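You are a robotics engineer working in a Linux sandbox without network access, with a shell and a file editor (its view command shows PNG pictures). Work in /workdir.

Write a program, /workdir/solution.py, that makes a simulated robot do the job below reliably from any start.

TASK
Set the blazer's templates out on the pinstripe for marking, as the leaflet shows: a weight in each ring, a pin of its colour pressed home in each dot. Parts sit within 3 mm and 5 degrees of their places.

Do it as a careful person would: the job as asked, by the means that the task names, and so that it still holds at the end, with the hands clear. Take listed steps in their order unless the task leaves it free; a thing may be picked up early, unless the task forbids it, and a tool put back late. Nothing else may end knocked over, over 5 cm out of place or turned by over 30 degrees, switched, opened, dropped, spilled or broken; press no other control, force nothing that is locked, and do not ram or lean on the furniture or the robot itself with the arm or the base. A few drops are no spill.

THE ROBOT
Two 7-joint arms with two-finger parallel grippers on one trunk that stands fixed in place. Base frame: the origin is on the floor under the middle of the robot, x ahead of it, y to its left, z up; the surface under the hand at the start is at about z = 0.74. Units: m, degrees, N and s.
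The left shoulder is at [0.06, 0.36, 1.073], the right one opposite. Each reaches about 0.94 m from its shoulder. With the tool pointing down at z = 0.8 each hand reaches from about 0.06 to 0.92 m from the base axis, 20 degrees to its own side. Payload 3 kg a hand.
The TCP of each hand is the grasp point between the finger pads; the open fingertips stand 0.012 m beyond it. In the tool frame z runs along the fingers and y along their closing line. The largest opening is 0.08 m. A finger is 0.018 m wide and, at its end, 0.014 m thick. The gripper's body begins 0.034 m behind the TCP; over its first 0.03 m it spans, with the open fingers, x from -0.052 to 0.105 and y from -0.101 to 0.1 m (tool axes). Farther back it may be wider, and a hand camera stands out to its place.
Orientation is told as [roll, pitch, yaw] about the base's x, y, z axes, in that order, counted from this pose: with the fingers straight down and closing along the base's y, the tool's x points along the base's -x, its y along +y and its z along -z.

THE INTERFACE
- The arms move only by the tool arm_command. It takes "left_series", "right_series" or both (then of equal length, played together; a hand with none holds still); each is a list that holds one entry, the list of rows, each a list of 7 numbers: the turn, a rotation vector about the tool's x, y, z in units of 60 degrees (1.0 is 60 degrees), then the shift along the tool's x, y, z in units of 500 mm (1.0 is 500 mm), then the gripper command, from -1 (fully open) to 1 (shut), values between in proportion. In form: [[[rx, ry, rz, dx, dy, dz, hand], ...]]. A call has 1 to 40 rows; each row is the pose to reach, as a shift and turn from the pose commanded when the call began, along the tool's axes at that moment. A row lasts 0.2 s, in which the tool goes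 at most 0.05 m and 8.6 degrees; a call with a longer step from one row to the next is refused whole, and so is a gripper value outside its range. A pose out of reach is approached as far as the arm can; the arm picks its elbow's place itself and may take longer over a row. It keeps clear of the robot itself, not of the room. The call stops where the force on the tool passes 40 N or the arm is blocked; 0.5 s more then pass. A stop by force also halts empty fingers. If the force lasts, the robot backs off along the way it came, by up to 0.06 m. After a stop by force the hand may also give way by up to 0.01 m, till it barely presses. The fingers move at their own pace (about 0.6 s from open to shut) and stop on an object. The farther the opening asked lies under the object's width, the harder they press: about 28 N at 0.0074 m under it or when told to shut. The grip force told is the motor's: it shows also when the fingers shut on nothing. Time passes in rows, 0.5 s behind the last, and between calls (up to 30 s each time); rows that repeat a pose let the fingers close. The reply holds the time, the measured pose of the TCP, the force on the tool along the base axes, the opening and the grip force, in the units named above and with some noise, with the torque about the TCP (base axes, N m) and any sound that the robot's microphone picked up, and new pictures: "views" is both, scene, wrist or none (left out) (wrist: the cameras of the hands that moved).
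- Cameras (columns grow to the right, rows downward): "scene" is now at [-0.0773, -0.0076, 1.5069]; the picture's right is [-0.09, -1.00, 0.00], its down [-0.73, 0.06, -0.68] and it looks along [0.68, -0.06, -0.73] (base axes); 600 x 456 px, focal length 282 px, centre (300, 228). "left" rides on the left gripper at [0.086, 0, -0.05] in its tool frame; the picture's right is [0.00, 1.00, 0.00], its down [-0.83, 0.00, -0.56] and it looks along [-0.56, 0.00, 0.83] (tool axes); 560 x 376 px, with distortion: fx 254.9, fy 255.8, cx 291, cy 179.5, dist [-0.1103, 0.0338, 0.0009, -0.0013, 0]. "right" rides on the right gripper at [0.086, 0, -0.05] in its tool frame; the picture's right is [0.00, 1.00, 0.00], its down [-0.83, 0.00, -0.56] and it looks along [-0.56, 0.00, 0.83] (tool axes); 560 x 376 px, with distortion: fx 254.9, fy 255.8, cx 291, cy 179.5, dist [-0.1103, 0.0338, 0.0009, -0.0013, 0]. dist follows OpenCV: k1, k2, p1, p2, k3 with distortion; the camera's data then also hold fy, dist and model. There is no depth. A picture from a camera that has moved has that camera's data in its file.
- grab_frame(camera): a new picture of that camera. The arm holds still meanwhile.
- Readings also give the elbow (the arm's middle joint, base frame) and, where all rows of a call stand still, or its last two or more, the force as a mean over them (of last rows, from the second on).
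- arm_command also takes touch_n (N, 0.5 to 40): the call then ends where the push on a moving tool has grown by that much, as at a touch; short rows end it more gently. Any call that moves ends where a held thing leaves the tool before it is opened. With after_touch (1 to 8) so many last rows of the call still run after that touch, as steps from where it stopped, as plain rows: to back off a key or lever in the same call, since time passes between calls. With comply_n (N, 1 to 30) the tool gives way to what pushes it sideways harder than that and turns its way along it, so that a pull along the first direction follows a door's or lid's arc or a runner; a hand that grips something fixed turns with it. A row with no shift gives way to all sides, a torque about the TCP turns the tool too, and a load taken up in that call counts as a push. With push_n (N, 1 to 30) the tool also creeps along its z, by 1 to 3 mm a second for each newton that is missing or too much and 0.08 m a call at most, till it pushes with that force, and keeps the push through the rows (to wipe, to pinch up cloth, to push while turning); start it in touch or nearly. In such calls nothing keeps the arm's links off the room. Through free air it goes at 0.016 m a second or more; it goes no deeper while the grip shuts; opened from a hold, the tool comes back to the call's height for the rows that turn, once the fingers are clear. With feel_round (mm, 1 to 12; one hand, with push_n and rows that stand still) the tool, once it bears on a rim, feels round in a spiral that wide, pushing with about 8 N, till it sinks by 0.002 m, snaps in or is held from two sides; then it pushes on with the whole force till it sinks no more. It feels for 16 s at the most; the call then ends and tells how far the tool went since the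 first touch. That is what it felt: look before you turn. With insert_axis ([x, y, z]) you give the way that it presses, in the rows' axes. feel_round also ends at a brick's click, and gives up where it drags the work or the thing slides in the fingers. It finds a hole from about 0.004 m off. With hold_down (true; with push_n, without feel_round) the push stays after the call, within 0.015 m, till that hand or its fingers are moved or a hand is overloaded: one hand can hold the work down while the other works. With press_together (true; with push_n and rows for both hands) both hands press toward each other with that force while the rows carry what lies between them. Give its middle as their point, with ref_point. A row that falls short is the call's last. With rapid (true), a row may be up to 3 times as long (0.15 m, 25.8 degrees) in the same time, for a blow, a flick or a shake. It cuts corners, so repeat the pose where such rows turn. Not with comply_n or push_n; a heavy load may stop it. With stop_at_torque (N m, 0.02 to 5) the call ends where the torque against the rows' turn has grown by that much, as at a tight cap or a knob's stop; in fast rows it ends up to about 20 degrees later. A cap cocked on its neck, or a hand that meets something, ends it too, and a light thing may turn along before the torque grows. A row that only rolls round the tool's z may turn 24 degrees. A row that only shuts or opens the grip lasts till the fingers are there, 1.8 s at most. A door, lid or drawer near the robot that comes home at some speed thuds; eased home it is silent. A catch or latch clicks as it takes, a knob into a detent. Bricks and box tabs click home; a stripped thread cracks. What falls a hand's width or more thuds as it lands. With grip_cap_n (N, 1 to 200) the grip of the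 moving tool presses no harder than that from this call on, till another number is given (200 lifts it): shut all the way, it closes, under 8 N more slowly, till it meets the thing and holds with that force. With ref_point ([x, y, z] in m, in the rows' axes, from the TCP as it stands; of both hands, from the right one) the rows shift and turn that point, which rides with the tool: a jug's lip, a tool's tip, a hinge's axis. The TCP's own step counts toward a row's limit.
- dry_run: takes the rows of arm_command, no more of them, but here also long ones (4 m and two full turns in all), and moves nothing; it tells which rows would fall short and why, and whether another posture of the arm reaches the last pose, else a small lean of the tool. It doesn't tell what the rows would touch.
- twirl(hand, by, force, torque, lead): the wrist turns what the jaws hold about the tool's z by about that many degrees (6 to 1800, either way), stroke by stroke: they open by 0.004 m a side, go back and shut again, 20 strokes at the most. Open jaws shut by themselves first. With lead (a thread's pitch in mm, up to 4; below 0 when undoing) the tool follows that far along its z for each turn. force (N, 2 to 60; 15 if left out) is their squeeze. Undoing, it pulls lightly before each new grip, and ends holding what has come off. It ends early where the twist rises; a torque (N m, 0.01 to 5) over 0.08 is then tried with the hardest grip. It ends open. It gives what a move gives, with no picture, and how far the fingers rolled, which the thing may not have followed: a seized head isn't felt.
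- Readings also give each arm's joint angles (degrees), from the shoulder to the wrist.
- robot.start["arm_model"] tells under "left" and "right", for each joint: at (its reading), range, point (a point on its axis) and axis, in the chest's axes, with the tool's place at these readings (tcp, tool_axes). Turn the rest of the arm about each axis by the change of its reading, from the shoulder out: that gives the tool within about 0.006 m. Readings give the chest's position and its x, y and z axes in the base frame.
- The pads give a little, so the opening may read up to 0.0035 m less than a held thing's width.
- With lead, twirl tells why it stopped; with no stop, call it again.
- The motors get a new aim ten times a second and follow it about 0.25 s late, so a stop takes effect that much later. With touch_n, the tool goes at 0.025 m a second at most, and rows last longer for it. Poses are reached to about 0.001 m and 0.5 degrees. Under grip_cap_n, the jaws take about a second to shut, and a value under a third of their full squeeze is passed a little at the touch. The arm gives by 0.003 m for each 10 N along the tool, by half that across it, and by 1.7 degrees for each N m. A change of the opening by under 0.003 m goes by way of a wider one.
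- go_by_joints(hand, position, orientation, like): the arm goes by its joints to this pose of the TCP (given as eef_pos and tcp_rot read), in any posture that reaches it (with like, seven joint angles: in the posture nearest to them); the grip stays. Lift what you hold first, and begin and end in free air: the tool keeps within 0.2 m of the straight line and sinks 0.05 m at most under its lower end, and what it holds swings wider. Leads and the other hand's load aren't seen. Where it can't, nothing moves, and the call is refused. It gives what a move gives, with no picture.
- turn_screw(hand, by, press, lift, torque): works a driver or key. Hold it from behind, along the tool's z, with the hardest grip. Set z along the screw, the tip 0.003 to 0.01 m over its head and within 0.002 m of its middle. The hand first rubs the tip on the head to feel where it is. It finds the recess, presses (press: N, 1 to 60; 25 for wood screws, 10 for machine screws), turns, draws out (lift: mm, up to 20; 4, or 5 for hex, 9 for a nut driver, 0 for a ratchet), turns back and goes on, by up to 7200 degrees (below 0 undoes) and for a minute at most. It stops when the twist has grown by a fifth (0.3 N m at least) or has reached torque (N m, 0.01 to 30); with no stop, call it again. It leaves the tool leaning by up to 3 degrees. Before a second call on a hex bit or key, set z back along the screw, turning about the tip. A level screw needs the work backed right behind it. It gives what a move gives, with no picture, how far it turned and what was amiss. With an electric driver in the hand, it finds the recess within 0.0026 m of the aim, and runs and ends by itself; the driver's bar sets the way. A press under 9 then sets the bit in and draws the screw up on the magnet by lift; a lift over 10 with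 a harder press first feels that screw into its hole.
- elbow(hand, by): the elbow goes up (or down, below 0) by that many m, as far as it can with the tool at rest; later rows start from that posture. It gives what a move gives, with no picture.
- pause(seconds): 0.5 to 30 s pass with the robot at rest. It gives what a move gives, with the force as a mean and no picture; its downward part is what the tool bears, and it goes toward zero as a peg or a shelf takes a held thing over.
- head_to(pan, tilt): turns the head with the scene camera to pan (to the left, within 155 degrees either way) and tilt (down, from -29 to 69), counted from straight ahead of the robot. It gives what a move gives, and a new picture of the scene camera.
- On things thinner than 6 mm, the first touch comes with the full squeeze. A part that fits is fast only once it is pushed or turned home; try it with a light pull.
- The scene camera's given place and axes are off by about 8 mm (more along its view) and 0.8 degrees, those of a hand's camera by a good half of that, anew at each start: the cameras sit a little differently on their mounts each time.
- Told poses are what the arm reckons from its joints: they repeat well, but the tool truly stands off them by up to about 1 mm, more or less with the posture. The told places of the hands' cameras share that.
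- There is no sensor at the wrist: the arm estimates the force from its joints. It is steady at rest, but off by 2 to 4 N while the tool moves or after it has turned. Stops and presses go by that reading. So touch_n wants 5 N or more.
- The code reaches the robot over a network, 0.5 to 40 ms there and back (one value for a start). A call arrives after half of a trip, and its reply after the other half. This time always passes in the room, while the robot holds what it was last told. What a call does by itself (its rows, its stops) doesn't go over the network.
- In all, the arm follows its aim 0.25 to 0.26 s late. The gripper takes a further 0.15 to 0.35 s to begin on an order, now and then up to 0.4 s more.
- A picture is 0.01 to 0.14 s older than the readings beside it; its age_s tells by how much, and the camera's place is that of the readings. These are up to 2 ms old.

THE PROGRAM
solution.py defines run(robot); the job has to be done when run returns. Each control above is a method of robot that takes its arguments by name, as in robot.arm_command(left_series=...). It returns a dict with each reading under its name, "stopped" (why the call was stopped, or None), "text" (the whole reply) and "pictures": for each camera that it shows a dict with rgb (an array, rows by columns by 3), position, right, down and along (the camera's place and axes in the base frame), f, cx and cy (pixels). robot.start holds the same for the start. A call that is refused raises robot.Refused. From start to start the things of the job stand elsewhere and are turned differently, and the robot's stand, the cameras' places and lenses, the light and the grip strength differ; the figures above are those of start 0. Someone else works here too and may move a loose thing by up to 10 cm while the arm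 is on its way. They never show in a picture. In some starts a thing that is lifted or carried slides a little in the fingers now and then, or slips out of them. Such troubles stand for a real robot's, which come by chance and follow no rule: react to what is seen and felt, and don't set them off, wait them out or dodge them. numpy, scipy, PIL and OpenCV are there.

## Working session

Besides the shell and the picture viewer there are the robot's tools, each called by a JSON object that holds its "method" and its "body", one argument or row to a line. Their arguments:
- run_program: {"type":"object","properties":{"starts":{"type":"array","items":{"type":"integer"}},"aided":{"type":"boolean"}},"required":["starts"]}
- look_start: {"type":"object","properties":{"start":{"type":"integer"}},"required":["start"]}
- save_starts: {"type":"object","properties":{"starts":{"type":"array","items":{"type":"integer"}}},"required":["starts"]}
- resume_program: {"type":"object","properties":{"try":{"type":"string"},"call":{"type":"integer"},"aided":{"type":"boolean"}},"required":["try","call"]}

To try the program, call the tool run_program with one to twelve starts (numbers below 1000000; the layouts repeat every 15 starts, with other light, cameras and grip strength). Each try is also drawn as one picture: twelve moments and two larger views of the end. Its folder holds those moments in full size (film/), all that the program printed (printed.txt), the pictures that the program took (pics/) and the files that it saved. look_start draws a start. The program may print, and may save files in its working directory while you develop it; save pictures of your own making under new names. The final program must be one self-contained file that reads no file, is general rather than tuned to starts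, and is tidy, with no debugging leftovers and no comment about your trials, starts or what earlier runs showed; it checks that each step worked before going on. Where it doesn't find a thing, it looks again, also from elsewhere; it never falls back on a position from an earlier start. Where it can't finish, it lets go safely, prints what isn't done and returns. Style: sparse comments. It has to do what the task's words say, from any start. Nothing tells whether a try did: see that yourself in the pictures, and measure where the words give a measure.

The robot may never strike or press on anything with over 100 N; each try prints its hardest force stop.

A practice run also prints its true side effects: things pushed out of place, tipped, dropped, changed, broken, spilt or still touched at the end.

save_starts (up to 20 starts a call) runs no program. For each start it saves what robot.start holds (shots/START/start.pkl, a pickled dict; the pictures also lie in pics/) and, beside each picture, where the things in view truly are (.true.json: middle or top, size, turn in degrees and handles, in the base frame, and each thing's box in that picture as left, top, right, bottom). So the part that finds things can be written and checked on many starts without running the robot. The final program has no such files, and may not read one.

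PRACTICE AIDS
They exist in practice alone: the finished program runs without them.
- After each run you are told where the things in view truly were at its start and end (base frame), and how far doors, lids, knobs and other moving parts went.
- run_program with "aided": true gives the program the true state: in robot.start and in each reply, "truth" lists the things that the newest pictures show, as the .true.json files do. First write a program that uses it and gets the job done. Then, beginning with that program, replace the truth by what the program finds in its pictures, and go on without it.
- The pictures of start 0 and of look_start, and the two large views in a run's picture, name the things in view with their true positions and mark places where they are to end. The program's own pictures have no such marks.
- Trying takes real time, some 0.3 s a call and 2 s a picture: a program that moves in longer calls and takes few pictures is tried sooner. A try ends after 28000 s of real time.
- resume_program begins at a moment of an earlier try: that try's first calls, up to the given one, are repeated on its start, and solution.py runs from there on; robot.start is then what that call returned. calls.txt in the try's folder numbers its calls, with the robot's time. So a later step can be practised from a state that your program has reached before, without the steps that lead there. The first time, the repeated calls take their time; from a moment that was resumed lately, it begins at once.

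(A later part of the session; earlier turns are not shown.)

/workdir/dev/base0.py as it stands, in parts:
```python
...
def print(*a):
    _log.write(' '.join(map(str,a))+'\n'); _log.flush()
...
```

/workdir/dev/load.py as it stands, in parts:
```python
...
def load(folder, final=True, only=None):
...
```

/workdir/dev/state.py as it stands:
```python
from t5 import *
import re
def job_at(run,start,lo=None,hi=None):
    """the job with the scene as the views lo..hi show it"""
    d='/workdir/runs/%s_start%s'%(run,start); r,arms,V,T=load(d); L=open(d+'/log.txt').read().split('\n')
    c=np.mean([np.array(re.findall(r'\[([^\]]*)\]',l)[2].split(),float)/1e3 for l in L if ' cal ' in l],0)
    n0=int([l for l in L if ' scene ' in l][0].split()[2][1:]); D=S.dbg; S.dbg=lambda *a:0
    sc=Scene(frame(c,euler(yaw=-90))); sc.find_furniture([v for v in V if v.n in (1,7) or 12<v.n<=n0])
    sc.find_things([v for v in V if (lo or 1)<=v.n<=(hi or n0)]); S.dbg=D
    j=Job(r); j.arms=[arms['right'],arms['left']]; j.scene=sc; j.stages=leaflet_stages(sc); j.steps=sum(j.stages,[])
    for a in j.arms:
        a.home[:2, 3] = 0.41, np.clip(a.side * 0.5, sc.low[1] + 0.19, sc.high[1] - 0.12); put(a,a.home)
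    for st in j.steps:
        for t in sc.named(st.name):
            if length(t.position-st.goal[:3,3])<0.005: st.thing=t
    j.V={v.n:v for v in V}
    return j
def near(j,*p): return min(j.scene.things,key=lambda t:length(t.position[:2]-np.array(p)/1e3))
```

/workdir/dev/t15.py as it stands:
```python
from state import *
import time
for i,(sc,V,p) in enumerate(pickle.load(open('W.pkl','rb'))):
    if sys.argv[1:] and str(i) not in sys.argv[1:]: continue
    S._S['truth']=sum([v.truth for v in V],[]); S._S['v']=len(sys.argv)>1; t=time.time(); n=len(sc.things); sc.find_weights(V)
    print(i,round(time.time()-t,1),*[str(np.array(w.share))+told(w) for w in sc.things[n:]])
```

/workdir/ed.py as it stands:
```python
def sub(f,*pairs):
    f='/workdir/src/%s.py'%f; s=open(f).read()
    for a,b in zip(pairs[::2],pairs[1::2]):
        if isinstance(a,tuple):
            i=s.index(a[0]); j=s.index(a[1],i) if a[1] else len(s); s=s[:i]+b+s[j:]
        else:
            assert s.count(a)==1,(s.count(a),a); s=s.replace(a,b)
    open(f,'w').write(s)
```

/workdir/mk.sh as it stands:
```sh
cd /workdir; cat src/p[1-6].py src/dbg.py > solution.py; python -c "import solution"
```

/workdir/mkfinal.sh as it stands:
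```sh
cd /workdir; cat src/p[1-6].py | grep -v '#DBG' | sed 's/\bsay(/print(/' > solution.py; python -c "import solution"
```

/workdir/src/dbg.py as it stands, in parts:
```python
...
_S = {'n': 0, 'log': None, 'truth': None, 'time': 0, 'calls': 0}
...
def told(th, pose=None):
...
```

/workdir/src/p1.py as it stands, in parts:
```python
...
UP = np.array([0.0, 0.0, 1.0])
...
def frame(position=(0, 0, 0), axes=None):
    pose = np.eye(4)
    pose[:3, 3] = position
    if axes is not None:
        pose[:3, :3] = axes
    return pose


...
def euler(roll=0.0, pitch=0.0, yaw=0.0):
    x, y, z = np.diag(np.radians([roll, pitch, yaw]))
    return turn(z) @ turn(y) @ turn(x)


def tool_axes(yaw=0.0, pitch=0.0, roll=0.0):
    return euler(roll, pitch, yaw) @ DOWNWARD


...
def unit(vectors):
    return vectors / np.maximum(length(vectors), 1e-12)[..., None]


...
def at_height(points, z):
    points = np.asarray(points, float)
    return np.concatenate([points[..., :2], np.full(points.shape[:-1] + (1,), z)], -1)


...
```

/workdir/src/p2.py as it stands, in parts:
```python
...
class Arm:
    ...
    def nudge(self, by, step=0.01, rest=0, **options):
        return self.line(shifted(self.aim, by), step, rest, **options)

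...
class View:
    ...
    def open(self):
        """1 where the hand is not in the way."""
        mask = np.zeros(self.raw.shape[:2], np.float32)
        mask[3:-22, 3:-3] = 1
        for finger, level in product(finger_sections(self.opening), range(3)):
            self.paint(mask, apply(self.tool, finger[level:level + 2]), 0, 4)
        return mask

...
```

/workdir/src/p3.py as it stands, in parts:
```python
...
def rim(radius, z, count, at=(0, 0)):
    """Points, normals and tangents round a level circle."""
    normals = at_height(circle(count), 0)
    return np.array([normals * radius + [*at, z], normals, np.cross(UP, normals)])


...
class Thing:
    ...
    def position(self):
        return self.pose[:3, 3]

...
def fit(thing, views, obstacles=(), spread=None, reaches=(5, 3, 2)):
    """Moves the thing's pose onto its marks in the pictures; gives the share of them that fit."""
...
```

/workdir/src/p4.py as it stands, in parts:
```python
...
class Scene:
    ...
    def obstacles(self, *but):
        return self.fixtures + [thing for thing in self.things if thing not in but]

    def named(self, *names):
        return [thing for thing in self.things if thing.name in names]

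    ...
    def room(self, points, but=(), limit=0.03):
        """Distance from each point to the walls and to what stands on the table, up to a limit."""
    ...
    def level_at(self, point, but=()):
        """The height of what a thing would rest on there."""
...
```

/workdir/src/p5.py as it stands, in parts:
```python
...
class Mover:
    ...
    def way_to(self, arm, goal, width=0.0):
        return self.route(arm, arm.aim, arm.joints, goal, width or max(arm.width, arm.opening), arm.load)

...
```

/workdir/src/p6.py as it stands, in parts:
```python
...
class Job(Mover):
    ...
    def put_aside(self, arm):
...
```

```bash
cd /workdir && cat > e.py <<'E'
from ed import sub
sub('p4', '''        share = fit(weight, views, self.obstacles(), weight.tumbling if weight.tilted else None, (8, 4, 2))
''', '''        share = fit(weight, views, self.obstacles(), weight.tumbling if weight.tilted else None, (8, 4, 2))
        ground = max(self.level_at(point) for point in weight.position + rim(0.014, 0, 8)[0])
        if not weight.tilted and 0.0005 < abs(ground - weight.position[2]) < 0.006:
            weight.pose = frame(at_height(weight.position, ground))
            share = fit(weight, views, self.obstacles(), None, (4, 2))
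''')
sub('p5', '''    def take_turn(self, arm):
''', '''    def back_out(self, arm):
        """Feels its way up and homeward till there is a clear way home."""
        for _ in range(5):
            if arm.at_home or self.way_to(arm, arm.home):
                return
            arm.nudge(0.025 * (UP + unit(arm.home[:3, 3] - arm.aim[:3, 3])), 0.005, touch_n=9)

    def take_turn(self, arm):
''')
sub('p6', '''        for arm in self.arms:
            if arm.held:
                self.put_aside(arm)
''', '''        for arm in self.arms:
            self.back_out(arm)
        for arm in self.arms:
            if arm.held:
                self.put_aside(arm)
''', '(0.003 if pin else 0.002) and', 'thing.leeway and', 'product((0.06, 0.085, 0.11, 0.15)', 'product((0.074, 0.09, 0.11, 0.15)')
sub('p3', '    size = 0.125\n', '    size, leeway = 0.125, 0.002\n', "name, label, size = 'weight', 'weight', 0.04", "name, label, size, leeway = 'weight', 'weight', 0.04, 0.0017", 'size, sure = 0.03, False', 'size, leeway, sure = 0.03, 0.003, False')
E
python e.py && sh mk.sh && cd dev && python t15.py 2>&1 | cut -c1-200 && cat > t25.py <<'E'
from state import *
for run,st,lo,hi in (('023',76,163,172),('023',113,192,201),('023',113,181,190)):
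    j=job_at(run,st,lo,hi); S._S['truth']=sum([j.V[n].truth for n in range(lo,hi+1)],[])
    for w in j.scene.named('weight'): print(st,np.array(w.share),told(w))
g=j.arms[0]
for g in j.arms:
  for h in (0.06,0.07,0.074,0.08,0.085):
    offer = frame([j.scene.board.position[0] - 0.165, 0, j.scene.table + h], euler(pitch=20) @ tool_axes(-g.side * 90, -45))
    print(h,j.room([offer],0.03),bool(j.way_to(g,offer)))
E
python t25.py
```

```text
0 8.0 [0.79 0.99 0.75]@[ 784 -209  763] t36 ERR [-0.8 -0.7 -2.5] t41
1 4.6 [0.76 0.99 1.  ]@[664  -3 776] t0 ERR [ 1.6  1.9 -2.2] t16
2 5.8 [0.55 0.99 0.7 ]@[740 -42 762] t72 ERR [-3.5 -1.8 -2.5] t75
3 1.4 [0.93 0.82 0.28]@[383   6 760] t91 ERR [-0.5  0.6 -0.8] t90
4 3.8 [0.95 0.99 1.  ]@[605 -92 773] t124 ERR [ 1.1  0.4 -1.4] t127
5 1.0 [0.82 1.   1.  ]@[605 -91 773] t127 ERR [ 0.6  0.6 -1.4] t127
6 4.3 [0.76 1.   0.85]@[735 -28 763] t34 ERR [-0.6  1.6 -2.4] t36
7 0.3 [0.91 0.96 0.64]@[846 340 755] t0 ERR [-1.1  0.4 -0. ] t0
8 5.4 [0.57 0.95 0.83]@[ 659 -136  777] t6 ERR [-0.1 -0.   0.9] t0 [0.55 0.97 1.  ]@[739 -42 762] t72 ERR [-3.8 -2.5 -2.3] t75
9 2.0 [0.67 1.   0.99]@[737 -29 763] t39 ERR [ 0.8  0.5 -1.5] t36
76 [0.83 0.96 0.7 ] @[759 286 754] t0 ERR [-0.3  0.8 -1. ] t0
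76 [0.8  0.99 0.97] @[691 -99 775] t0 ERR [-0.  -1.  -1.2] t0
76 [0.93 0.97 0.63] @[851 326 754] t0 ERR [ 1.6 -0.1 -1. ] t0
76 [0.71 0.98 0.75] @[787 213 754] t0 ERR [ 0.2 -0.7 -1. ] t0
113 [0.89 1.   0.7 ] @[696 -31 775] t0 ERR [-0.8 -0.2 -0.5] t0
113 [0.83 0.98 0.75] @[768 160 755] t0 ERR [-0.2  0.1 -0.2] t0
113 [0.89 0.99 0.68] @[782  81 755] t0 ERR [ 0.1 -0.2 -0.2] t0
113 [0.92 0.98 0.76] @[788 255 755] t0 ERR [-0.3 -0.3 -0.2] t0
113 [0.88 0.99 0.81] @[768 160 755] t0 ERR [-0.4  0.  -0.2] t0
113 [0.91 0.98 0.78] @[782  81 755] t0 ERR [-0.1 -0.1 -0.2] t0
113 [0.92 0.98 0.9 ] @[788 255 755] t0 ERR [-0.2 -0.2 -0.2] t0
113 [0.66 1.   1.  ] @[ 719 -100  773] t0 ERR [-0.7  0.3 -0.2] t0
0.06 [0.] True
0.07 [0.01] True
0.074 [0.02] True
0.08 [0.02] True
0.085 [0.03] True
0.06 [0.] True
0.07 [0.01] True
0.074 [0.01] True
0.08 [0.01] True
0.085 [0.02] True
```

```bash
cd /workdir && cat src_bak023/p[1-6].py src/dbg.py > solution.py && cd dev && python t15.py 2>&1 | cut -c1-200; cd ..; sh mk.sh; cd dev; python t15.py 1 | cut -c1-200
```

```text
0 9.7 [0.79 0.99 0.75]@[ 784 -209  763] t36 ERR [-0.8 -0.7 -2.5] t41
1 5.0 [0.81 0.99 0.96]@[664  -4 778] t7 ERR [ 1.6  1.4 -0.5] t16
2 5.8 [0.55 0.99 0.7 ]@[740 -42 762] t72 ERR [-3.5 -1.8 -2.5] t75
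3 1.7 [0.93 0.82 0.28]@[383   6 760] t91 ERR [-0.5  0.6 -0.8] t90
4 3.7 [0.95 0.99 1.  ]@[605 -92 773] t124 ERR [ 1.1  0.4 -1.4] t127
5 1.0 [0.82 1.   1.  ]@[605 -91 773] t127 ERR [ 0.6  0.6 -1.4] t127
6 4.4 [0.76 1.   0.85]@[735 -28 763] t34 ERR [-0.6  1.6 -2.4] t36
7 0.3 [0.91 0.96 0.64]@[846 340 755] t0 ERR [-1.1  0.4 -0. ] t0
8 4.5 [0.57 0.95 0.83]@[ 659 -136  777] t6 ERR [-0.1 -0.   0.9] t0 [0.55 0.97 1.  ]@[739 -42 762] t72 ERR [-3.8 -2.5 -2.3] t75
9 1.4 [0.67 1.   0.99]@[737 -29 763] t39 ERR [ 0.8  0.5 -1.5] t36
      ->  [0.76 0.99 1.  ] @[664  -3 776] t0 ERR [ 1.6  1.9 -2.2] t16
      ->  [0.76 0.99 1.  ] @[664  -3 776] t0 ERR [ 1.6  1.9 -2.2] t16
      ->  [0.5  1.   0.82] @[666   0 768] t124 ERR [  4.1   4.8 -10.4] t16
      ->  [0.81 1.   0.93] @[664   0 762] t155 ERR [  2.3   5.  -16.3] t16
      ->  [0.32 0.97 0.96] @[660  -1 779] t110 ERR [-2.2  4.1  1.2] t16
      ->  [0.69 1.   0.96] @[666   0 763] t144 ERR [  3.5   5.2 -14.6] t16
      ->  [0.49 1.   0.92] @[665  -1 772] t115 ERR [ 3.3  4.  -6.1] t16
      ->  [0.42 0.99 0.77] @[664   1 763] t130 ERR [  1.9   6.2 -15. ] t16
      ->  [0.59 0.99 0.86] @[668  -4 769] t115 ERR [ 6.   1.5 -9.1] t16
      ->  [0.81 0.99 0.96] @[664  -4 778] t7 ERR [ 1.6  1.4 -0.5] t16
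      ->  [0.54 0.99 0.87] @[667  -3 770] t114 ERR [ 5.4  1.8 -8.2] t16
      ->  [0.54 0.99 1.  ] @[668  -6 770] t104 ERR [ 5.8 -0.9 -7.6] t16
      ->  [0.67 1.   0.89] @[663   0 761] t156 ERR [  0.6   4.7 -16.8] t16
      ->  [0.4  0.99 0.76] @[664   1 763] t128 ERR [  2.1   6.  -15.2] t16
      ->  [0.31 1.   0.97] @[665  -2 763] t80 ERR [  3.1   3.  -14.7] t16
      ->  [0.75 1.   0.96] @[665   0 762] t152 ERR [  2.7   5.  -15.6] t16
      ->  [0.79 1.   0.9 ] @[664   0 761] t158 ERR [  1.9   5.1 -16.9] t16
      ->  [0.58 1.   0.89] @[662  -1 762] t153 ERR [  0.2   4.4 -16. ] t16
      ->  [0.67 1.   0.85] @[669  -3 766] t121 ERR [  6.9   1.8 -12. ] t16
      ->  [0.79 0.99 0.97] @[665   0 762] t154 ERR [  2.8   4.9 -16.1] t16
      ->  [0.81 0.99 1.  ] @[662  -4 761] t168 ERR [ -0.3   0.8 -17.5] t16
      ->  [0.41 0.98 0.97] @[665  -1 766] t95 ERR [  2.8   3.6 -11.9] t16
1 5.2 [0.76 0.99 1.  ]@[664  -3 776] t0 ERR [ 1.6  1.9 -2.2] t16
```

```bash
cd /workdir && cat > e.py <<'E'
from ed import sub
sub('p6', "        if isinstance(thing, Pin) or thing.tilted or self.doubt:\n", "        if isinstance(thing, Pin) or thing.tilted or thing.position[2] > self.scene.table + 0.004 or self.doubt:\n")
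E
python e.py && sh mkfinal.sh && wc -l solution.py && grep -n -i 'dbg\|_S\b\|open(\|pickle\|truth\|keep(' solution.py; awk 'length>120' solution.py | wc -l; sed -n 1,125p solution.py; free -m
```

```text
2179 solution.py
425:    def open(self):
0
"""Lays the blazer's templates on the pinstripe, then pins them and weights them."""
from copy import copy
from dataclasses import dataclass, replace
from functools import cached_property, lru_cache
from itertools import islice, product

import cv2
import numpy as np
from scipy import ndimage
from scipy.spatial.transform import Rotation

UP = np.array([0.0, 0.0, 1.0])
DOWNWARD = np.diag([-1.0, 1.0, -1.0])
ROUGH_TABLE = 0.74
FINGERTIP = 0.012


class Setback(Exception):
    """A step did not work; it may be tried again."""


# ---------------------------------------------------------------- geometry

def frame(position=(0, 0, 0), axes=None):
    pose = np.eye(4)
    pose[:3, 3] = position
    if axes is not None:
        pose[:3, :3] = axes
    return pose


def turn(vector):
    return cv2.Rodrigues(np.array(vector, float))[0]


def turn_of(axes):
    return Rotation.from_matrix(axes).as_rotvec()


def euler(roll=0.0, pitch=0.0, yaw=0.0):
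    x, y, z = np.diag(np.radians([roll, pitch, yaw]))
    return turn(z) @ turn(y) @ turn(x)


def tool_axes(yaw=0.0, pitch=0.0, roll=0.0):
    return euler(roll, pitch, yaw) @ DOWNWARD


def apply(pose, points):
    return np.asarray(points) @ pose[:3, :3].T + pose[:3, 3]


def apply_each(poses, points):
    return points @ np.swapaxes(poses[:, :3, :3], 1, 2) + poses[:, None, :3, 3]


def inverse(pose):
    return frame(-pose[:3, 3] @ pose[:3, :3], pose[:3, :3].T)


def shifted(pose, by):
    return frame(by) @ pose


def length(vectors):
    return np.linalg.norm(vectors, axis=-1)


def unit(vectors):
    return vectors / np.maximum(length(vectors), 1e-12)[..., None]


def swing(start, end):
    """The shortest rotation vector from one direction to another."""
    normal = np.cross(start, end)
    return unit(normal) * np.arctan2(length(normal), start @ end)


def tilt(pose):
    return np.degrees(np.arccos(np.clip(pose[2, 2], -1, 1)))


def heading(vector):
    return np.degrees(np.arctan2(vector[1], vector[0]))


def wrap(degrees):
    return (degrees + 180) % 360 - 180


def at_height(points, z):
    points = np.asarray(points, float)
    return np.concatenate([points[..., :2], np.full(points.shape[:-1] + (1,), z)], -1)


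def circle(count):
    angles = np.arange(count) * 2 * np.pi / count
    return np.c_[np.cos(angles), np.sin(angles)]


def grid(*ticks):
    return np.stack(np.meshgrid(*ticks, indexing='ij'), -1)


def rows_between(start, end, step):
    change = inverse(start) @ end
    return max(length(change[:3, 3]) / step, np.degrees(length(turn_of(change[:3, :3]))) / 8)


def eased(rows):
    """The shares of a way that its rows reach, with a short row at each end."""
    pace = np.r_[0.4, np.ones(int(np.ceil(rows))), 0.4] if rows > 1 else np.ones(1)
    return np.cumsum(pace) / pace.sum()


def segment(start, end, step=0.04):
    """Tool poses along a straight line."""
    shift, spin = end[:3, 3] - start[:3, 3], turn_of(end[:3, :3] @ start[:3, :3].T)
    return [frame(start[:3, 3] + shift * part, turn(spin * part) @ start[:3, :3])
            for part in eased(rows_between(start, end, step))]


# ---------------------------------------------------------------- arms

class Chain:
               total        used        free      shared  buff/cache   available
Mem:            3984         413        3068          13         761        3571
Swap:              0           0           0
```

{"method": "run_program", "body": {
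  "starts": [130,131,132,133,134,135,136,137]
}}

```text
start 130: the program ran to its end; ended at 1601 s after 919 calls; force stops 0; side effects: none; picture: runs/024_start130/film.png
truly, at the start (base frame, m): collar template middle [0.548, 0.3, 0.75], turned -176.0 degrees; cloth weight middle [0.851, 0.294, 0.755], turned -155.0 degrees; flap template middle [0.584, 0.422, 0.75], turned 176.0 degrees; cloth weight middle [0.748, 0.349, 0.755], turned 99.0 degrees; cuff template middle [0.526, -0.423, 0.75], turned 114.0 degrees; cloth weight middle [0.765, 0.122, 0.755], turned 82.0 degrees; lapel template middle [0.606, -0.272, 0.75], turned 178.0 degrees; cloth weight middle [0.77, 0.003, 0.755], turned -54.0 degrees; red marking pin middle [0.742, -0.055, 0.746], turned 149.0 degrees; blue marking pin middle [0.504, -0.213, 0.747], turned -168.0 degrees; blue marking pin middle [0.644, -0.347, 0.746], turned -64.0 degrees; red marking pin middle [0.77, 0.187, 0.746], turned -34.0 degrees; red marking pin middle [0.744, 0.062, 0.746], turned -19.0 degrees; small button back middle [0.55, 0.54, 0.747], turned 164.0 degrees; large button back middle [0.625, 0.535, 0.747], turned 90.0 degrees; large satin button shell middle [0.53, 0.625, 0.745], turned 90.0 degrees
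truly, at the end (base frame, m): collar template middle [0.662, 0.098, 0.768], turned -90.0 degrees; cloth weight middle [0.558, -0.132, 0.776], turned 176.0 degrees; flap template middle [0.662, -0.102, 0.768], turned -90.0 degrees; cloth weight middle [0.561, 0.164, 0.776], turned 46.0 degrees; cuff template middle [0.558, 0.125, 0.768], turned -90.0 degrees; cloth weight middle [0.661, 0.051, 0.776], turned 127.0 degrees; lapel template middle [0.559, -0.074, 0.768], turned -90.0 degrees; cloth weight middle [0.659, -0.137, 0.776], turned -54.0 degrees; red marking pin middle [0.54, -0.009, 0.765], turned -149.0 degrees; blue marking pin middle [0.652, -0.056, 0.765], turned 30.0 degrees; blue marking pin middle [0.562, 0.079, 0.765], turned -28.0 degrees; red marking pin middle [0.544, -0.048, 0.765], turned -151.0 degrees; red marking pin middle [0.666, 0.15, 0.765], turned -169.0 degrees; small button back middle [0.55, 0.54, 0.747], turned 164.0 degrees; large satin button shell middle [0.53, 0.625, 0.745], turned 90.0 degrees; large button back middle [0.625, 0.535, 0.747], turned 90.0 degrees
Setback: the blue pin is no longer where it was.
Setback: the right arm was stopped: stopped in row 6 (right hand): the held thing left the tool; the commanded pose is now the measured one.
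Setback: the weight on the lapel would not go down.
All templates, pins and weights are in place.

start 131: the program ran to its end; ended at 1276 s after 736 calls; force stops 0; side effects: none; picture: runs/024_start131/film.png
truly, at the start (base frame, m): collar template middle [0.615, 0.294, 0.75], turned 1.0 degrees; cloth weight middle [0.879, 0.312, 0.755], turned -15.0 degrees; flap template middle [0.576, 0.395, 0.75], turned -180.0 degrees; cloth weight middle [0.78, 0.303, 0.755], turned -171.0 degrees; cuff template middle [0.573, -0.423, 0.75], turned 36.0 degrees; cloth weight middle [0.788, 0.195, 0.755], turned 91.0 degrees; lapel template middle [0.561, -0.277, 0.75], turned 176.0 degrees; cloth weight middle [0.77, 0.052, 0.755], turned 82.0 degrees; red marking pin middle [0.73, -0.118, 0.746], turned 27.0 degrees; blue marking pin middle [0.706, -0.25, 0.746], turned -144.0 degrees; blue marking pin middle [0.671, -0.06, 0.765], turned -117.0 degrees; red marking pin middle [0.708, -0.316, 0.746], turned -158.0 degrees; red marking pin middle [0.516, -0.227, 0.746], turned -96.0 degrees; small button back middle [0.55, 0.54, 0.747], turned 164.0 degrees; large button back middle [0.625, 0.535, 0.747], turned 90.0 degrees
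truly, at the end (base frame, m): collar template middle [0.662, 0.098, 0.768], turned -90.0 degrees; cloth weight middle [0.561, 0.164, 0.776], turned -27.0 degrees; flap template middle [0.662, -0.102, 0.768], turned -90.0 degrees; cloth weight middle [0.558, -0.133, 0.776], turned 160.0 degrees; cuff template middle [0.558, 0.125, 0.768], turned -90.0 degrees; cloth weight middle [0.661, 0.052, 0.776], turned 46.0 degrees; lapel template middle [0.559, -0.074, 0.768], turned -90.0 degrees; cloth weight middle [0.659, -0.136, 0.776], turned 22.0 degrees; red marking pin middle [0.54, -0.009, 0.765], turned -30.0 degrees; blue marking pin middle [0.562, 0.079, 0.765], turned 179.0 degrees; blue marking pin middle [0.652, -0.056, 0.765], turned -64.0 degrees; red marking pin middle [0.544, -0.048, 0.765], turned -177.0 degrees; red marking pin middle [0.666, 0.15, 0.765], turned 60.0 degrees; large satin button shell middle [0.53, 0.625, 0.745], turned 90.0 degrees; large button back middle [0.625, 0.535, 0.747], turned 90.0 degrees; small satin button shell middle [0.527, 0.765, 0.745], turned 90.0 degrees
Setback: the right arm was stopped: stopped in row 8 (right hand): the held thing left the tool; the commanded pose is now the measured one.
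Setback: the left arm was stopped: stopped in row 2 (left hand): the held thing left the tool; the commanded pose is now the measured one.
All templates, pins and weights are in place.

start 132: the program ran to its end; ended at 1264 s after 729 calls; force stops 0; side effects: none; picture: runs/024_start132/film.png
truly, at the start (base frame, m): collar template middle [0.501, 0.321, 0.75], turned -14.0 degrees; cloth weight middle [0.811, 0.362, 0.755], turned 167.0 degrees; flap template middle [0.674, 0.449, 0.75], turned 170.0 degrees; cloth weight middle [0.767, 0.059, 0.755], turned -62.0 degrees; cuff template middle [0.49, -0.428, 0.75], turned -78.0 degrees; cloth weight middle [0.753, 0.166, 0.755], turned -7.0 degrees; lapel template middle [0.618, -0.273, 0.75], turned 179.0 degrees; cloth weight middle [0.855, 0.292, 0.755], turned -52.0 degrees; red marking pin middle [0.773, 0.259, 0.746], turned -34.0 degrees; blue marking pin middle [0.587, -0.371, 0.746], turned -35.0 degrees; blue marking pin middle [0.777, -0.349, 0.746], turned 37.0 degrees; red marking pin middle [0.827, -0.248, 0.746], turned -120.0 degrees; red marking pin middle [0.799, -0.018, 0.746], turned 6.0 degrees; leaflet middle [0.924, 0.015, 0.873], turned -90.0 degrees
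truly, at the end (base frame, m): collar template middle [0.662, 0.099, 0.768], turned -90.0 degrees; cloth weight middle [0.562, 0.164, 0.776], turned 107.0 degrees; flap template middle [0.663, -0.102, 0.768], turned -90.0 degrees; cloth weight middle [0.659, -0.136, 0.776], turned -122.0 degrees; cuff template middle [0.557, 0.126, 0.768], turned -90.0 degrees; cloth weight middle [0.661, 0.052, 0.776], turned -37.0 degrees; lapel template middle [0.56, -0.074, 0.768], turned -90.0 degrees; cloth weight middle [0.558, -0.133, 0.776], turned -52.0 degrees; red marking pin middle [0.666, 0.15, 0.765], turned 15.0 degrees; blue marking pin middle [0.562, 0.079, 0.765], turned -1.0 degrees; blue marking pin middle [0.652, -0.056, 0.765], turned 166.0 degrees; red marking pin middle [0.544, -0.048, 0.765], turned -179.0 degrees; red marking pin middle [0.54, -0.009, 0.765], turned -30.0 degrees; small button back middle [0.55, 0.54, 0.747], turned 164.0 degrees; large satin button shell middle [0.53, 0.625, 0.745], turned 90.0 degrees; large button back middle [0.625, 0.535, 0.747], turned 90.0 degrees
Setback: the cuff template is no longer where it was.
All templates, pins and weights are in place.

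start 133: the program ran to its end; ended at 1142 s after 640 calls; force stops 0; side effects: none; picture: runs/024_start133/film.png
truly, at the start (base frame, m): collar template middle [0.537, 0.237, 0.75], turned -174.0 degrees; cloth weight middle [0.785, 0.173, 0.755], turned -123.0 degrees; flap template middle [0.675, 0.357, 0.75], turned 5.0 degrees; cloth weight middle [0.763, 0.252, 0.755], turned -51.0 degrees; cuff template middle [0.775, -0.541, 0.75], turned 180.0 degrees; cloth weight middle [0.783, 0.087, 0.755], turned 10.0 degrees; lapel template middle [0.609, -0.38, 0.75], turned -179.0 degrees; cloth weight middle [0.782, -0.069, 0.755], turned -49.0 degrees; red marking pin middle [0.767, 0.0, 0.746], turned 143.0 degrees; blue marking pin middle [0.633, -0.483, 0.746], turned -110.0 degrees; blue marking pin middle [0.716, -0.458, 0.746], turned 161.0 degrees; red marking pin middle [0.864, -0.341, 0.746], turned -78.0 degrees; red marking pin middle [0.447, -0.423, 0.746], turned -109.0 degrees; small button back middle [0.55, 0.44, 0.747], turned 164.0 degrees; large button back middle [0.625, 0.435, 0.747], turned 90.0 degrees
truly, at the end (base frame, m): collar template middle [0.662, -0.002, 0.768], turned -90.0 degrees; cloth weight middle [0.558, -0.233, 0.776], turned -123.0 degrees; flap template middle [0.663, -0.202, 0.768], turned -90.0 degrees; cloth weight middle [0.562, 0.064, 0.776], turned -110.0 degrees; cuff template middle [0.558, 0.025, 0.768], turned -90.0 degrees; cloth weight middle [0.661, -0.048, 0.776], turned -34.0 degrees; lapel template middle [0.559, -0.173, 0.768], turned -90.0 degrees; cloth weight middle [0.66, -0.236, 0.776], turned -108.0 degrees; red marking pin middle [0.666, 0.05, 0.765],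 turned -164.0 degrees; blue marking pin middle [0.562, -0.021, 0.765], turned 178.0 degrees; blue marking pin middle [0.652, -0.156, 0.765], turned 168.0 degrees; red marking pin middle [0.544, -0.148, 0.765], turned 166.0 degrees; red marking pin middle [0.54, -0.109, 0.765], turned -179.0 degrees; large satin button shell middle [0.53, 0.525, 0.745], turned 90.0 degrees; small satin button shell middle [0.527, 0.665, 0.745], turned 90.0 degrees; large button back middle [0.625, 0.435, 0.747], turned 90.0 degrees
All templates, pins and weights are in place.

start 134: the program ran to its end; ended at 1670 s after 934 calls; force stops 0; side effects: none; picture: runs/024_start134/film.png
truly, at the start (base frame, m): collar template middle [0.615, 0.3, 0.75], turned 2.0 degrees; cloth weight middle [0.414, 0.388, 0.755], turned -88.0 degrees; flap template middle [0.705, 0.445, 0.75], turned -163.0 degrees; cloth weight middle [0.765, 0.222, 0.755], turned 93.0 degrees; cuff template middle [0.613, -0.429, 0.75], turned 178.0 degrees; cloth weight middle [0.847, 0.34, 0.755], turned -101.0 degrees; lapel template middle [0.44, -0.231, 0.75], turned -20.0 degrees; cloth weight middle [0.776, 0.076, 0.755], turned 102.0 degrees; red marking pin middle [0.739, -0.119, 0.746], turned -86.0 degrees; blue marking pin middle [0.775, -0.269, 0.746], turned -127.0 degrees; blue marking pin middle [0.472, -0.382, 0.746], turned -59.0 degrees; red marking pin middle [0.729, 0.038, 0.746], turned 160.0 degrees; red marking pin middle [0.744, -0.419, 0.746], turned 156.0 degrees; leaflet middle [0.919, 0.012, 0.873], turned -91.0 degrees
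truly, at the end (base frame, m): collar template middle [0.662, 0.098, 0.768], turned -90.0 degrees; cloth weight middle [0.561, 0.165, 0.776], turned -154.0 degrees; flap template middle [0.663, -0.102, 0.768], turned -90.0 degrees; cloth weight middle [0.661, 0.052, 0.776], turned 49.0 degrees; cuff template middle [0.558, 0.124, 0.768], turned -90.0 degrees; cloth weight middle [0.847, 0.34, 0.755], turned -101.0 degrees; lapel template middle [0.559, -0.074, 0.768], turned -90.0 degrees; cloth weight middle [0.659, -0.136, 0.776], turned 42.0 degrees; red marking pin middle [0.544, -0.048, 0.765], turned 90.0 degrees; blue marking pin middle [0.652, -0.056, 0.765], turned 0.0 degrees; blue marking pin middle [0.562, 0.079, 0.765], turned 0.0 degrees; red marking pin middle [0.54, -0.009, 0.765], turned 17.0 degrees; red marking pin middle [0.666, 0.15, 0.765], turned -165.0 degrees; small button back middle [0.55, 0.54, 0.747], turned 164.0 degrees; large satin button shell middle [0.53, 0.625, 0.745], turned 90.0 degrees; large button back middle [0.625, 0.535, 0.747], turned 90.0 degrees
Setback: the left arm was stopped: stopped in row 17 (left hand): the held thing left the tool; the commanded pose is now the measured one.
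Setback: the weight slipped out.
Setback: the left arm finds no clear way.
Setback: the left arm finds no clear way.
Setback: the left arm finds no clear way.
Setback: the left arm finds no clear way.
Setback: the left arm finds no clear way.
Setback: the left arm finds no clear way.
Not done: weight on the lapel.

start 135: the program ran to its end; ended at 1274 s after 708 calls; force stops 0; side effects: none; picture: runs/024_start135/film.png
truly, at the start (base frame, m): collar template middle [0.545, 0.252, 0.75], turned 12.0 degrees; cloth weight middle [0.761, 0.213, 0.755], turned -3.0 degrees; flap template middle [0.55, 0.377, 0.75], turned 178.0 degrees; cloth weight middle [0.872, 0.273, 0.755], turned -30.0 degrees; cuff template middle [0.453, -0.472, 0.75], turned 177.0 degrees; cloth weight middle [0.769, 0.101, 0.755], turned 5.0 degrees; lapel template middle [0.556, -0.358, 0.75], turned 175.0 degrees; cloth weight middle [0.78, 0.01, 0.755], turned 90.0 degrees; red marking pin middle [0.731, -0.231, 0.746], turned -170.0 degrees; blue marking pin middle [0.727, -0.433, 0.746], turned 178.0 degrees; blue marking pin middle [0.748, -0.157, 0.746], turned -148.0 degrees; red marking pin middle [0.8, -0.073, 0.746], turned 11.0 degrees; red marking pin middle [0.81, -0.377, 0.746], turned 112.0 degrees
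truly, at the end (base frame, m): collar template middle [0.662, 0.048, 0.768], turned -90.0 degrees; cloth weight middle [0.558, -0.183, 0.776], turned -3.0 degrees; flap template middle [0.662, -0.151, 0.768], turned -90.0 degrees; cloth weight middle [0.562, 0.114, 0.776], turned -44.0 degrees; cuff template middle [0.558, 0.075, 0.768], turned -90.0 degrees; cloth weight middle [0.661, 0.002, 0.776], turned -25.0 degrees; lapel template middle [0.559, -0.124, 0.768], turned -90.0 degrees; cloth weight middle [0.659, -0.186, 0.776], turned 30.0 degrees; red marking pin middle [0.544, -0.098, 0.765], turned -24.0 degrees; blue marking pin middle [0.562, 0.029, 0.765], turned -178.0 degrees; blue marking pin middle [0.652, -0.106, 0.765], turned 179.0 degrees; red marking pin middle [0.666, 0.1, 0.765], turned -139.0 degrees; red marking pin middle [0.54, -0.059, 0.765], turned 179.0 degrees; small button back middle [0.55, 0.49, 0.747], turned 164.0 degrees; large satin button shell middle [0.53, 0.575, 0.745], turned 90.0 degrees; small button back middle [0.525, 0.645, 0.747], turned -159.0 degrees
Setback: the red pin is no longer where it was.
All templates, pins and weights are in place.

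start 136: the program ran to its end; ended at 1374 s after 778 calls; force stops 0; side effects: none; picture: runs/024_start136/film.png
truly, at the start (base frame, m): collar template middle [0.615, 0.301, 0.75], turned 0.0 degrees; cloth weight middle [0.759, 0.285, 0.755], turned 94.0 degrees; flap template middle [0.551, 0.439, 0.75], turned -161.0 degrees; cloth weight middle [0.787, 0.214, 0.755], turned 111.0 degrees; cuff template middle [0.504, -0.446, 0.75], turned 176.0 degrees; cloth weight middle [0.849, 0.326, 0.755], turned -84.0 degrees; lapel template middle [0.508, -0.278, 0.75], turned 154.0 degrees; cloth weight middle [0.771, 0.023, 0.755], turned -150.0 degrees; red marking pin middle [0.656, -0.253, 0.746], turned 46.0 degrees; blue marking pin middle [0.75, 0.139, 0.746], turned -20.0 degrees; blue marking pin middle [0.805, -0.125, 0.746], turned 29.0 degrees; red marking pin middle [0.794, 0.112, 0.746], turned -18.0 degrees; red marking pin middle [0.772, -0.305, 0.746], turned -179.0 degrees; large button back middle [0.625, 0.535, 0.747], turned 90.0 degrees; small button back middle [0.55, 0.54, 0.747], turned 164.0 degrees; leaflet middle [0.929, -0.004, 0.873], turned -90.0 degrees
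truly, at the end (base frame, m): collar template middle [0.661, 0.098, 0.768], turned -90.0 degrees; cloth weight middle [0.558, -0.133, 0.776], turned 64.0 degrees; flap template middle [0.662, -0.102, 0.768], turned -90.0 degrees; cloth weight middle [0.662, 0.052, 0.776], turned 112.0 degrees; cuff template middle [0.558, 0.126, 0.768], turned -90.0 degrees; cloth weight middle [0.562, 0.164, 0.776], turned -114.0 degrees; lapel template middle [0.559, -0.074, 0.768], turned -90.0 degrees; cloth weight middle [0.66, -0.136, 0.776], turned 150.0 degrees; red marking pin middle [0.54, -0.009, 0.765], turned 178.0 degrees; blue marking pin middle [0.562, 0.079, 0.765], turned 45.0 degrees; blue marking pin middle [0.652, -0.056, 0.765], turned -14.0 degrees; red marking pin middle [0.666, 0.15, 0.765], turned 166.0 degrees; red marking pin middle [0.544, -0.048, 0.765], turned -166.0 degrees; small button back middle [0.55, 0.54, 0.747], turned 164.0 degrees; large satin button shell middle [0.53, 0.625, 0.745], turned 90.0 degrees; large button back middle [0.625, 0.535, 0.747], turned 90.0 degrees
Setback: the blue pin did not come up.
While clearing up: the blue pin is not where it was left.
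Setback: no hand can get at the blue pin.
All templates, pins and weights are in place.

start 137: the program ran to its end; ended at 1185 s after 666 calls; force stops 0; side effects: none; picture: runs/024_start137/film.png
truly, at the start (base frame, m): collar template middle [0.631, 0.144, 0.75], turned 9.0 degrees; cloth weight middle [0.893, 0.128, 0.755], turned -172.0 degrees; flap template middle [0.542, 0.281, 0.75], turned -150.0 degrees; cloth weight middle [0.849, 0.264, 0.755], turned -149.0 degrees; cuff template middle [0.751, -0.566, 0.75], turned 137.0 degrees; cloth weight middle [0.806, -0.07, 0.755], turned 91.0 degrees; lapel template middle [0.641, -0.42, 0.75], turned 177.0 degrees; cloth weight middle [0.825, -0.144, 0.755], turned -122.0 degrees; red marking pin middle [0.806, -0.343, 0.764], turned 95.0 degrees; blue marking pin middle [0.819, -0.453, 0.746], turned 89.0 degrees; blue marking pin middle [0.898, -0.426, 0.746], turned -153.0 degrees; red marking pin middle [0.792, -0.208, 0.746], turned -178.0 degrees; red marking pin middle [0.581, -0.348, 0.761], turned -103.0 degrees; small button back middle [0.6, 0.39, 0.747], turned 164.0 degrees
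truly, at the end (base frame, m): collar template middle [0.712, -0.051, 0.768], turned -90.0 degrees; cloth weight middle [0.607, -0.283, 0.776], turned 160.0 degrees; flap template middle [0.712, -0.252, 0.768], turned -90.0 degrees; cloth weight middle [0.612, 0.014, 0.776], turned -149.0 degrees; cuff template middle [0.608, -0.025, 0.768], turned -90.0 degrees; cloth weight middle [0.711, -0.098, 0.776], turned 121.0 degrees; lapel template middle [0.609, -0.224, 0.768], turned -90.0 degrees; cloth weight middle [0.709, -0.287, 0.776], turned 178.0 degrees; red marking pin middle [0.594, -0.198, 0.765], turned 66.0 degrees; blue marking pin middle [0.702, -0.206, 0.765], turned 13.0 degrees; blue marking pin middle [0.612, -0.071, 0.765], turned -165.0 degrees; red marking pin middle [0.716, 0.0, 0.765], turned 15.0 degrees; red marking pin middle [0.59, -0.159, 0.765], turned -101.0 degrees; small button back middle [0.575, 0.545, 0.747], turned -159.0 degrees; large satin button shell middle [0.58, 0.475, 0.745], turned 90.0 degrees; small satin button shell middle [0.577, 0.615, 0.745], turned 90.0 degrees
Setback: the collar template is no longer where it was.
All templates, pins and weights are in place.
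```

View /workdir/runs/024_start134/film.png

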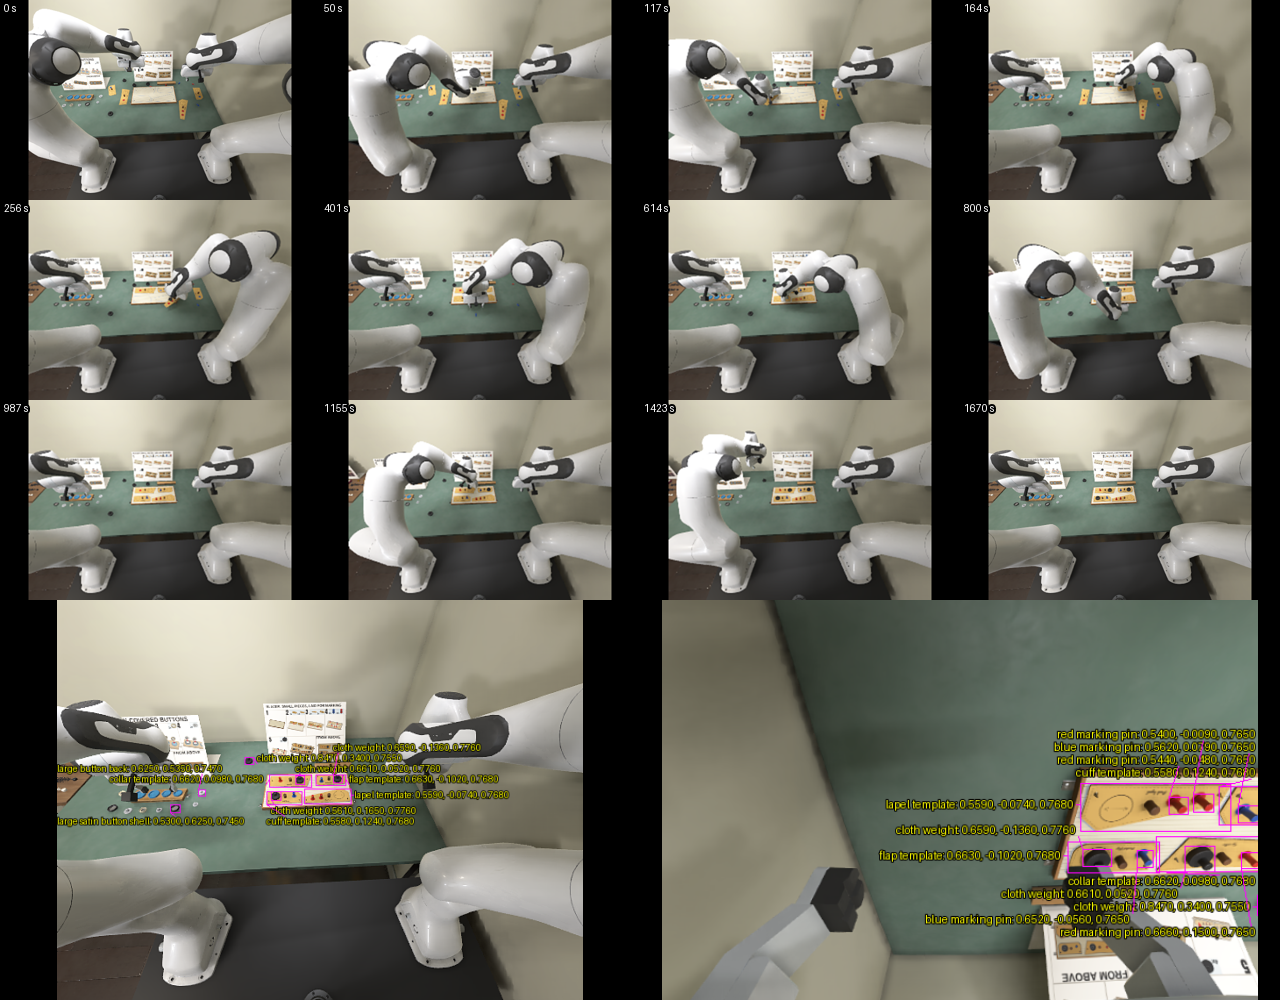

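```bash
cd /workdir && ls runs/024_start134/pics | wc -l; ls runs/024_start134/pics | tail -4; f=$(ls runs/024_start134/pics/*.json | tail -1); cat $f; echo; python - <<'E'
import glob,json,numpy as np
for f in sorted(glob.glob('runs/024_start134/pics/*.json'))[-100:-50]:
    j=json.load(open(f)); print(f.split('/')[-1][:-5],(np.array(j['position'])*1e3).round().astype(int),np.round(j['along'],1))
E
cat dev/t20.py; cat dev/load.py
```

```text
434
995_left.json
995_left.png
998_left.json
998_left.png
{"position": [0.3884, 0.2538, 1.0353], "right": [0.0005, 1.0, -0.0003], "down": [0.9697, -0.0004, 0.2445], "along": [0.2445, -0.0004, -0.9697], "f": 254.9, "cx": 291.0, "cy": 179.5, "fy": 255.8, "dist": [-0.1103, 0.0338, 0.0009, -0.0013, 0], "model": "radial", "age_s": 0.019}
652_left [733 -56 901] [-0.6 -0.  -0.8]
654_left [612  15 901] [ 0.3 -0.5 -0.8]
656_left [522 150 901] [ 0.3 -0.5 -0.8]
658_left [482  80 901] [ 0.6  0.  -0.8]
660_left [603 149 901] [-0.3 -0.5 -0.8]
666_left [690  77 862] [ 0.6  0.  -0.8]
677_left [616 -62 858] [ 0.3 -0.5 -0.8]
684_left [ 667 -133  926] [-0.1 -0.1 -1. ]
686_left [620 -66 903] [ 0.3 -0.5 -0.8]
691_left [679 222 862] [ 0.6 -0.  -0.8]
703_left [600 113 857] [ 0.4 -0.4 -0.8]
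710_left [658  60 927] [ 0.1 -0.1 -1. ]
712_left [592  93 902] [ 0.5 -0.3 -0.8]
716_left [327 388 862] [ 0.6 -0.  -0.8]
729_right [ 539  -62 1035] [ 0.3 -0.  -1. ]
731_right [ 800  -83 1035] [-0. -0. -1.]
733_right [ 648 -289 1035] [ 0.4 -0.  -0.9]
735_right [ 473 -306 1035] [ 0.2  0.  -1. ]
737_right [ 320 -111 1035] [ 0.2  0.  -1. ]
741_left [ 540   49 1035] [ 0.3 -0.  -1. ]
743_left [ 749   92 1035] [-0.  0. -1.]
745_left [ 639  374 1035] [ 0.4 -0.  -0.9]
747_left [ 462  356 1035] [ 0.2 -0.  -1. ]
749_left [ 342  199 1035] [ 0.2  0.  -1. ]
753_left [328 386 862] [ 0.6 -0.  -0.8]
764_left [518 239 857] [ 0.3 -0.5 -0.8]
771_left [558 172 926] [ 0.1 -0.1 -1. ]
773_left [522 235 903] [ 0.3 -0.5 -0.8]
778_left [820 324 903] [ 0.1  0.1 -1. ]
782_left [886 407 994] [-0.2 -0.4 -0.9]
791_right [ 467  -19 1034] [ 0.3  0.  -1. ]
793_right [ 827  -76 1036] [-0. -0. -1.]
795_right [ 615 -366 1034] [ 0.4 -0.  -0.9]
797_right [ 452 -339 1035] [ 0.2 -0.  -1. ]
799_right [ 338 -116 1034] [ 0.2  0.  -1. ]
802_left [ 551   55 1035] [ 0.3  0.  -1. ]
804_left [ 789  118 1035] [-0. -0. -1.]
806_left [ 650  336 1035] [ 0.4 -0.  -0.9]
808_left [ 438  322 1035] [ 0.2  0.  -1. ]
810_left [ 305  202 1035] [ 0.2  0.  -1. ]
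814_left [821 325 902] [ 0.1  0.  -1. ]
819_left [886 407 993] [-0.2 -0.4 -0.9]
828_right [ 551  -52 1035] [ 0.3  0.  -1. ]
830_right [ 723  -95 1036] [-0.  0. -1.]
832_right [ 611 -305 1034] [ 0.4 -0.  -0.9]
834_right [ 469 -289 1034] [ 0.2 -0.  -1. ]
836_right [ 318 -151 1035] [ 0.2 -0.  -1. ]
839_left [ 460   16 1035] [ 0.3 -0.  -1. ]
841_left [ 776   61 1034] [-0.  0. -1.]
844_left [ 636  408 1035] [ 0.4 -0.  -0.9]
from state import *
import time,glob,sys
rng=np.random.default_rng(int(sys.argv[1])); S.dbg=lambda *a:0
for st in range(100,112):
    j=job_at('021',st); sc=j.scene; b=sc.board.position
    def scatter(t):
        for _ in range(300):
            d=rng.uniform(0,0.1)*euler(yaw=rng.uniform(0,360))[:,0]; yaw=rng.uniform(0,360)
            p=lying(at_height(t.middle+d,sc.table+PIN_RADIUS),yaw) if isinstance(t,Pin) else frame(at_height(t.position+d,sc.table),euler(yaw=yaw))
            B=apply(p,t.body)+0.0015*UP
            if sc.room(B,[t]).min()>0.004 and (B[:,:2]>sc.low+0.025).all() and B[:,0].max()<0.92 and all(Template.local_distance(t,apply(inverse(p),o.position))>0.02 for o in sc.things if isinstance(t,Template) and o is not t): return p
    for stage in j.stages:
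        for step in stage:
            t=[x for x in j.loose() if x.name==step.name][0]; keep=t.pose
            for k in range(4 if isinstance(t,Pin) else 2):
                t.pose=keep; p=scatter(t)
                if p is None: continue
                t.pose=p; t.sure=True; t0=time.time(); note=''; where=((t.middle-b)[:2]*1e3).round()
                for r in range(5):
                    g=j.choose_grasp(t,step)
                    if g or not isinstance(t,Pin): break
                    try: o=j.choose_rake(t); t.pose=shifted(t.pose,o.stroke*0.9); note+=' rake'
                    except Setback: note+=' NORAKE'; break
                nb=min([o.distance(t.position+0.006*UP) for o in j.loose() if o is not t]+[1])
                print(st,type(t).__name__,where,'yaw %.0f'%heading(t.pose[:3,2 if isinstance(t,Pin) else 0]),'nb %.0f'%(nb*1e3),'%.0fs'%(time.time()-t0),note,'cost %.1f w%.0f %s'%(g.cost,g.width*1e3,g.ready) if g else 'FAIL',flush=True)
            t.pose=step.goal; step.thing=t
import sys,pickle,glob,os; sys.path.insert(0,'/workdir')
import solution as S
from solution import *
class Rb: pass
def load(folder, final=True, only=None):
    r=Rb(); r.start=pickle.load(open(folder+'/start.pkl','rb')); r.Refused=KeyError
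    arms={n:Arm(r,n) for n in ('left','right')}; views=[]; things={}
    for f in sorted(glob.glob(folder+'/v*.pkl')):
        d=pickle.load(open(f,'rb')); a=arms[d['name']]; p=dict(d['pic']); p['rgb']=cv2.imdecode(p['rgb'],1)
        v=View(a,p); v.told=d['told']; v.opening=d['opening']; v.n=int(f[-7:-4]); v.truth=d['truth']; v.q=d['q']; views.append(v)
        a.mount,a.offset,a.gain=d['mount'],d['offset'],d['gain']
        for t in d['truth'] or []:
            if not any(u['name']==t['name'] and length(np.subtract(u['centre'],t['centre']))<0.005 for u in things.values()): things[len(things)]=t
    return r,arms,views,list(things.values())
FOLD={int(f.split('start')[1])%15:f for f in sorted(glob.glob('/workdir/runs/00[78]_start*'))}
def montage(ims,c,out='/workdir/m.png'):
    ims=list(ims)
    while len(ims)%c: ims.append(ims[0]*0)
    cv2.imwrite(out,np.vstack([np.hstack(ims[i:i+c]) for i in range(0,len(ims),c)])[...,::-1])
def prep(k):
    import re
    r,arms,V,T=load(FOLD[k]); B={}
    for l in open(FOLD[k]+'/log.txt'):
        if ' cal ' in l: B[l.split()[4]]=np.array(re.findall(r'\[([^\]]*)\]',l)[2].split(),float)/1e3
    c=(B['left']+B['right'])/2; board=frame(c,euler(yaw=-90))
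    for n,a in arms.items():
        a.offset=c-B[n]; v=[v for v in V if v.arm is a][1]
        P=v.project(apply(board,at_height(grid(np.linspace(-.18,.18,30),np.linspace(-.09,.04,12)),0))).reshape(-1,2).astype(int)
        m=np.median(v.raw[P[:,1],P[:,0]],0); a.gain=(m.mean()/m).astype(np.float32)
    return r,arms,V,T,board
```

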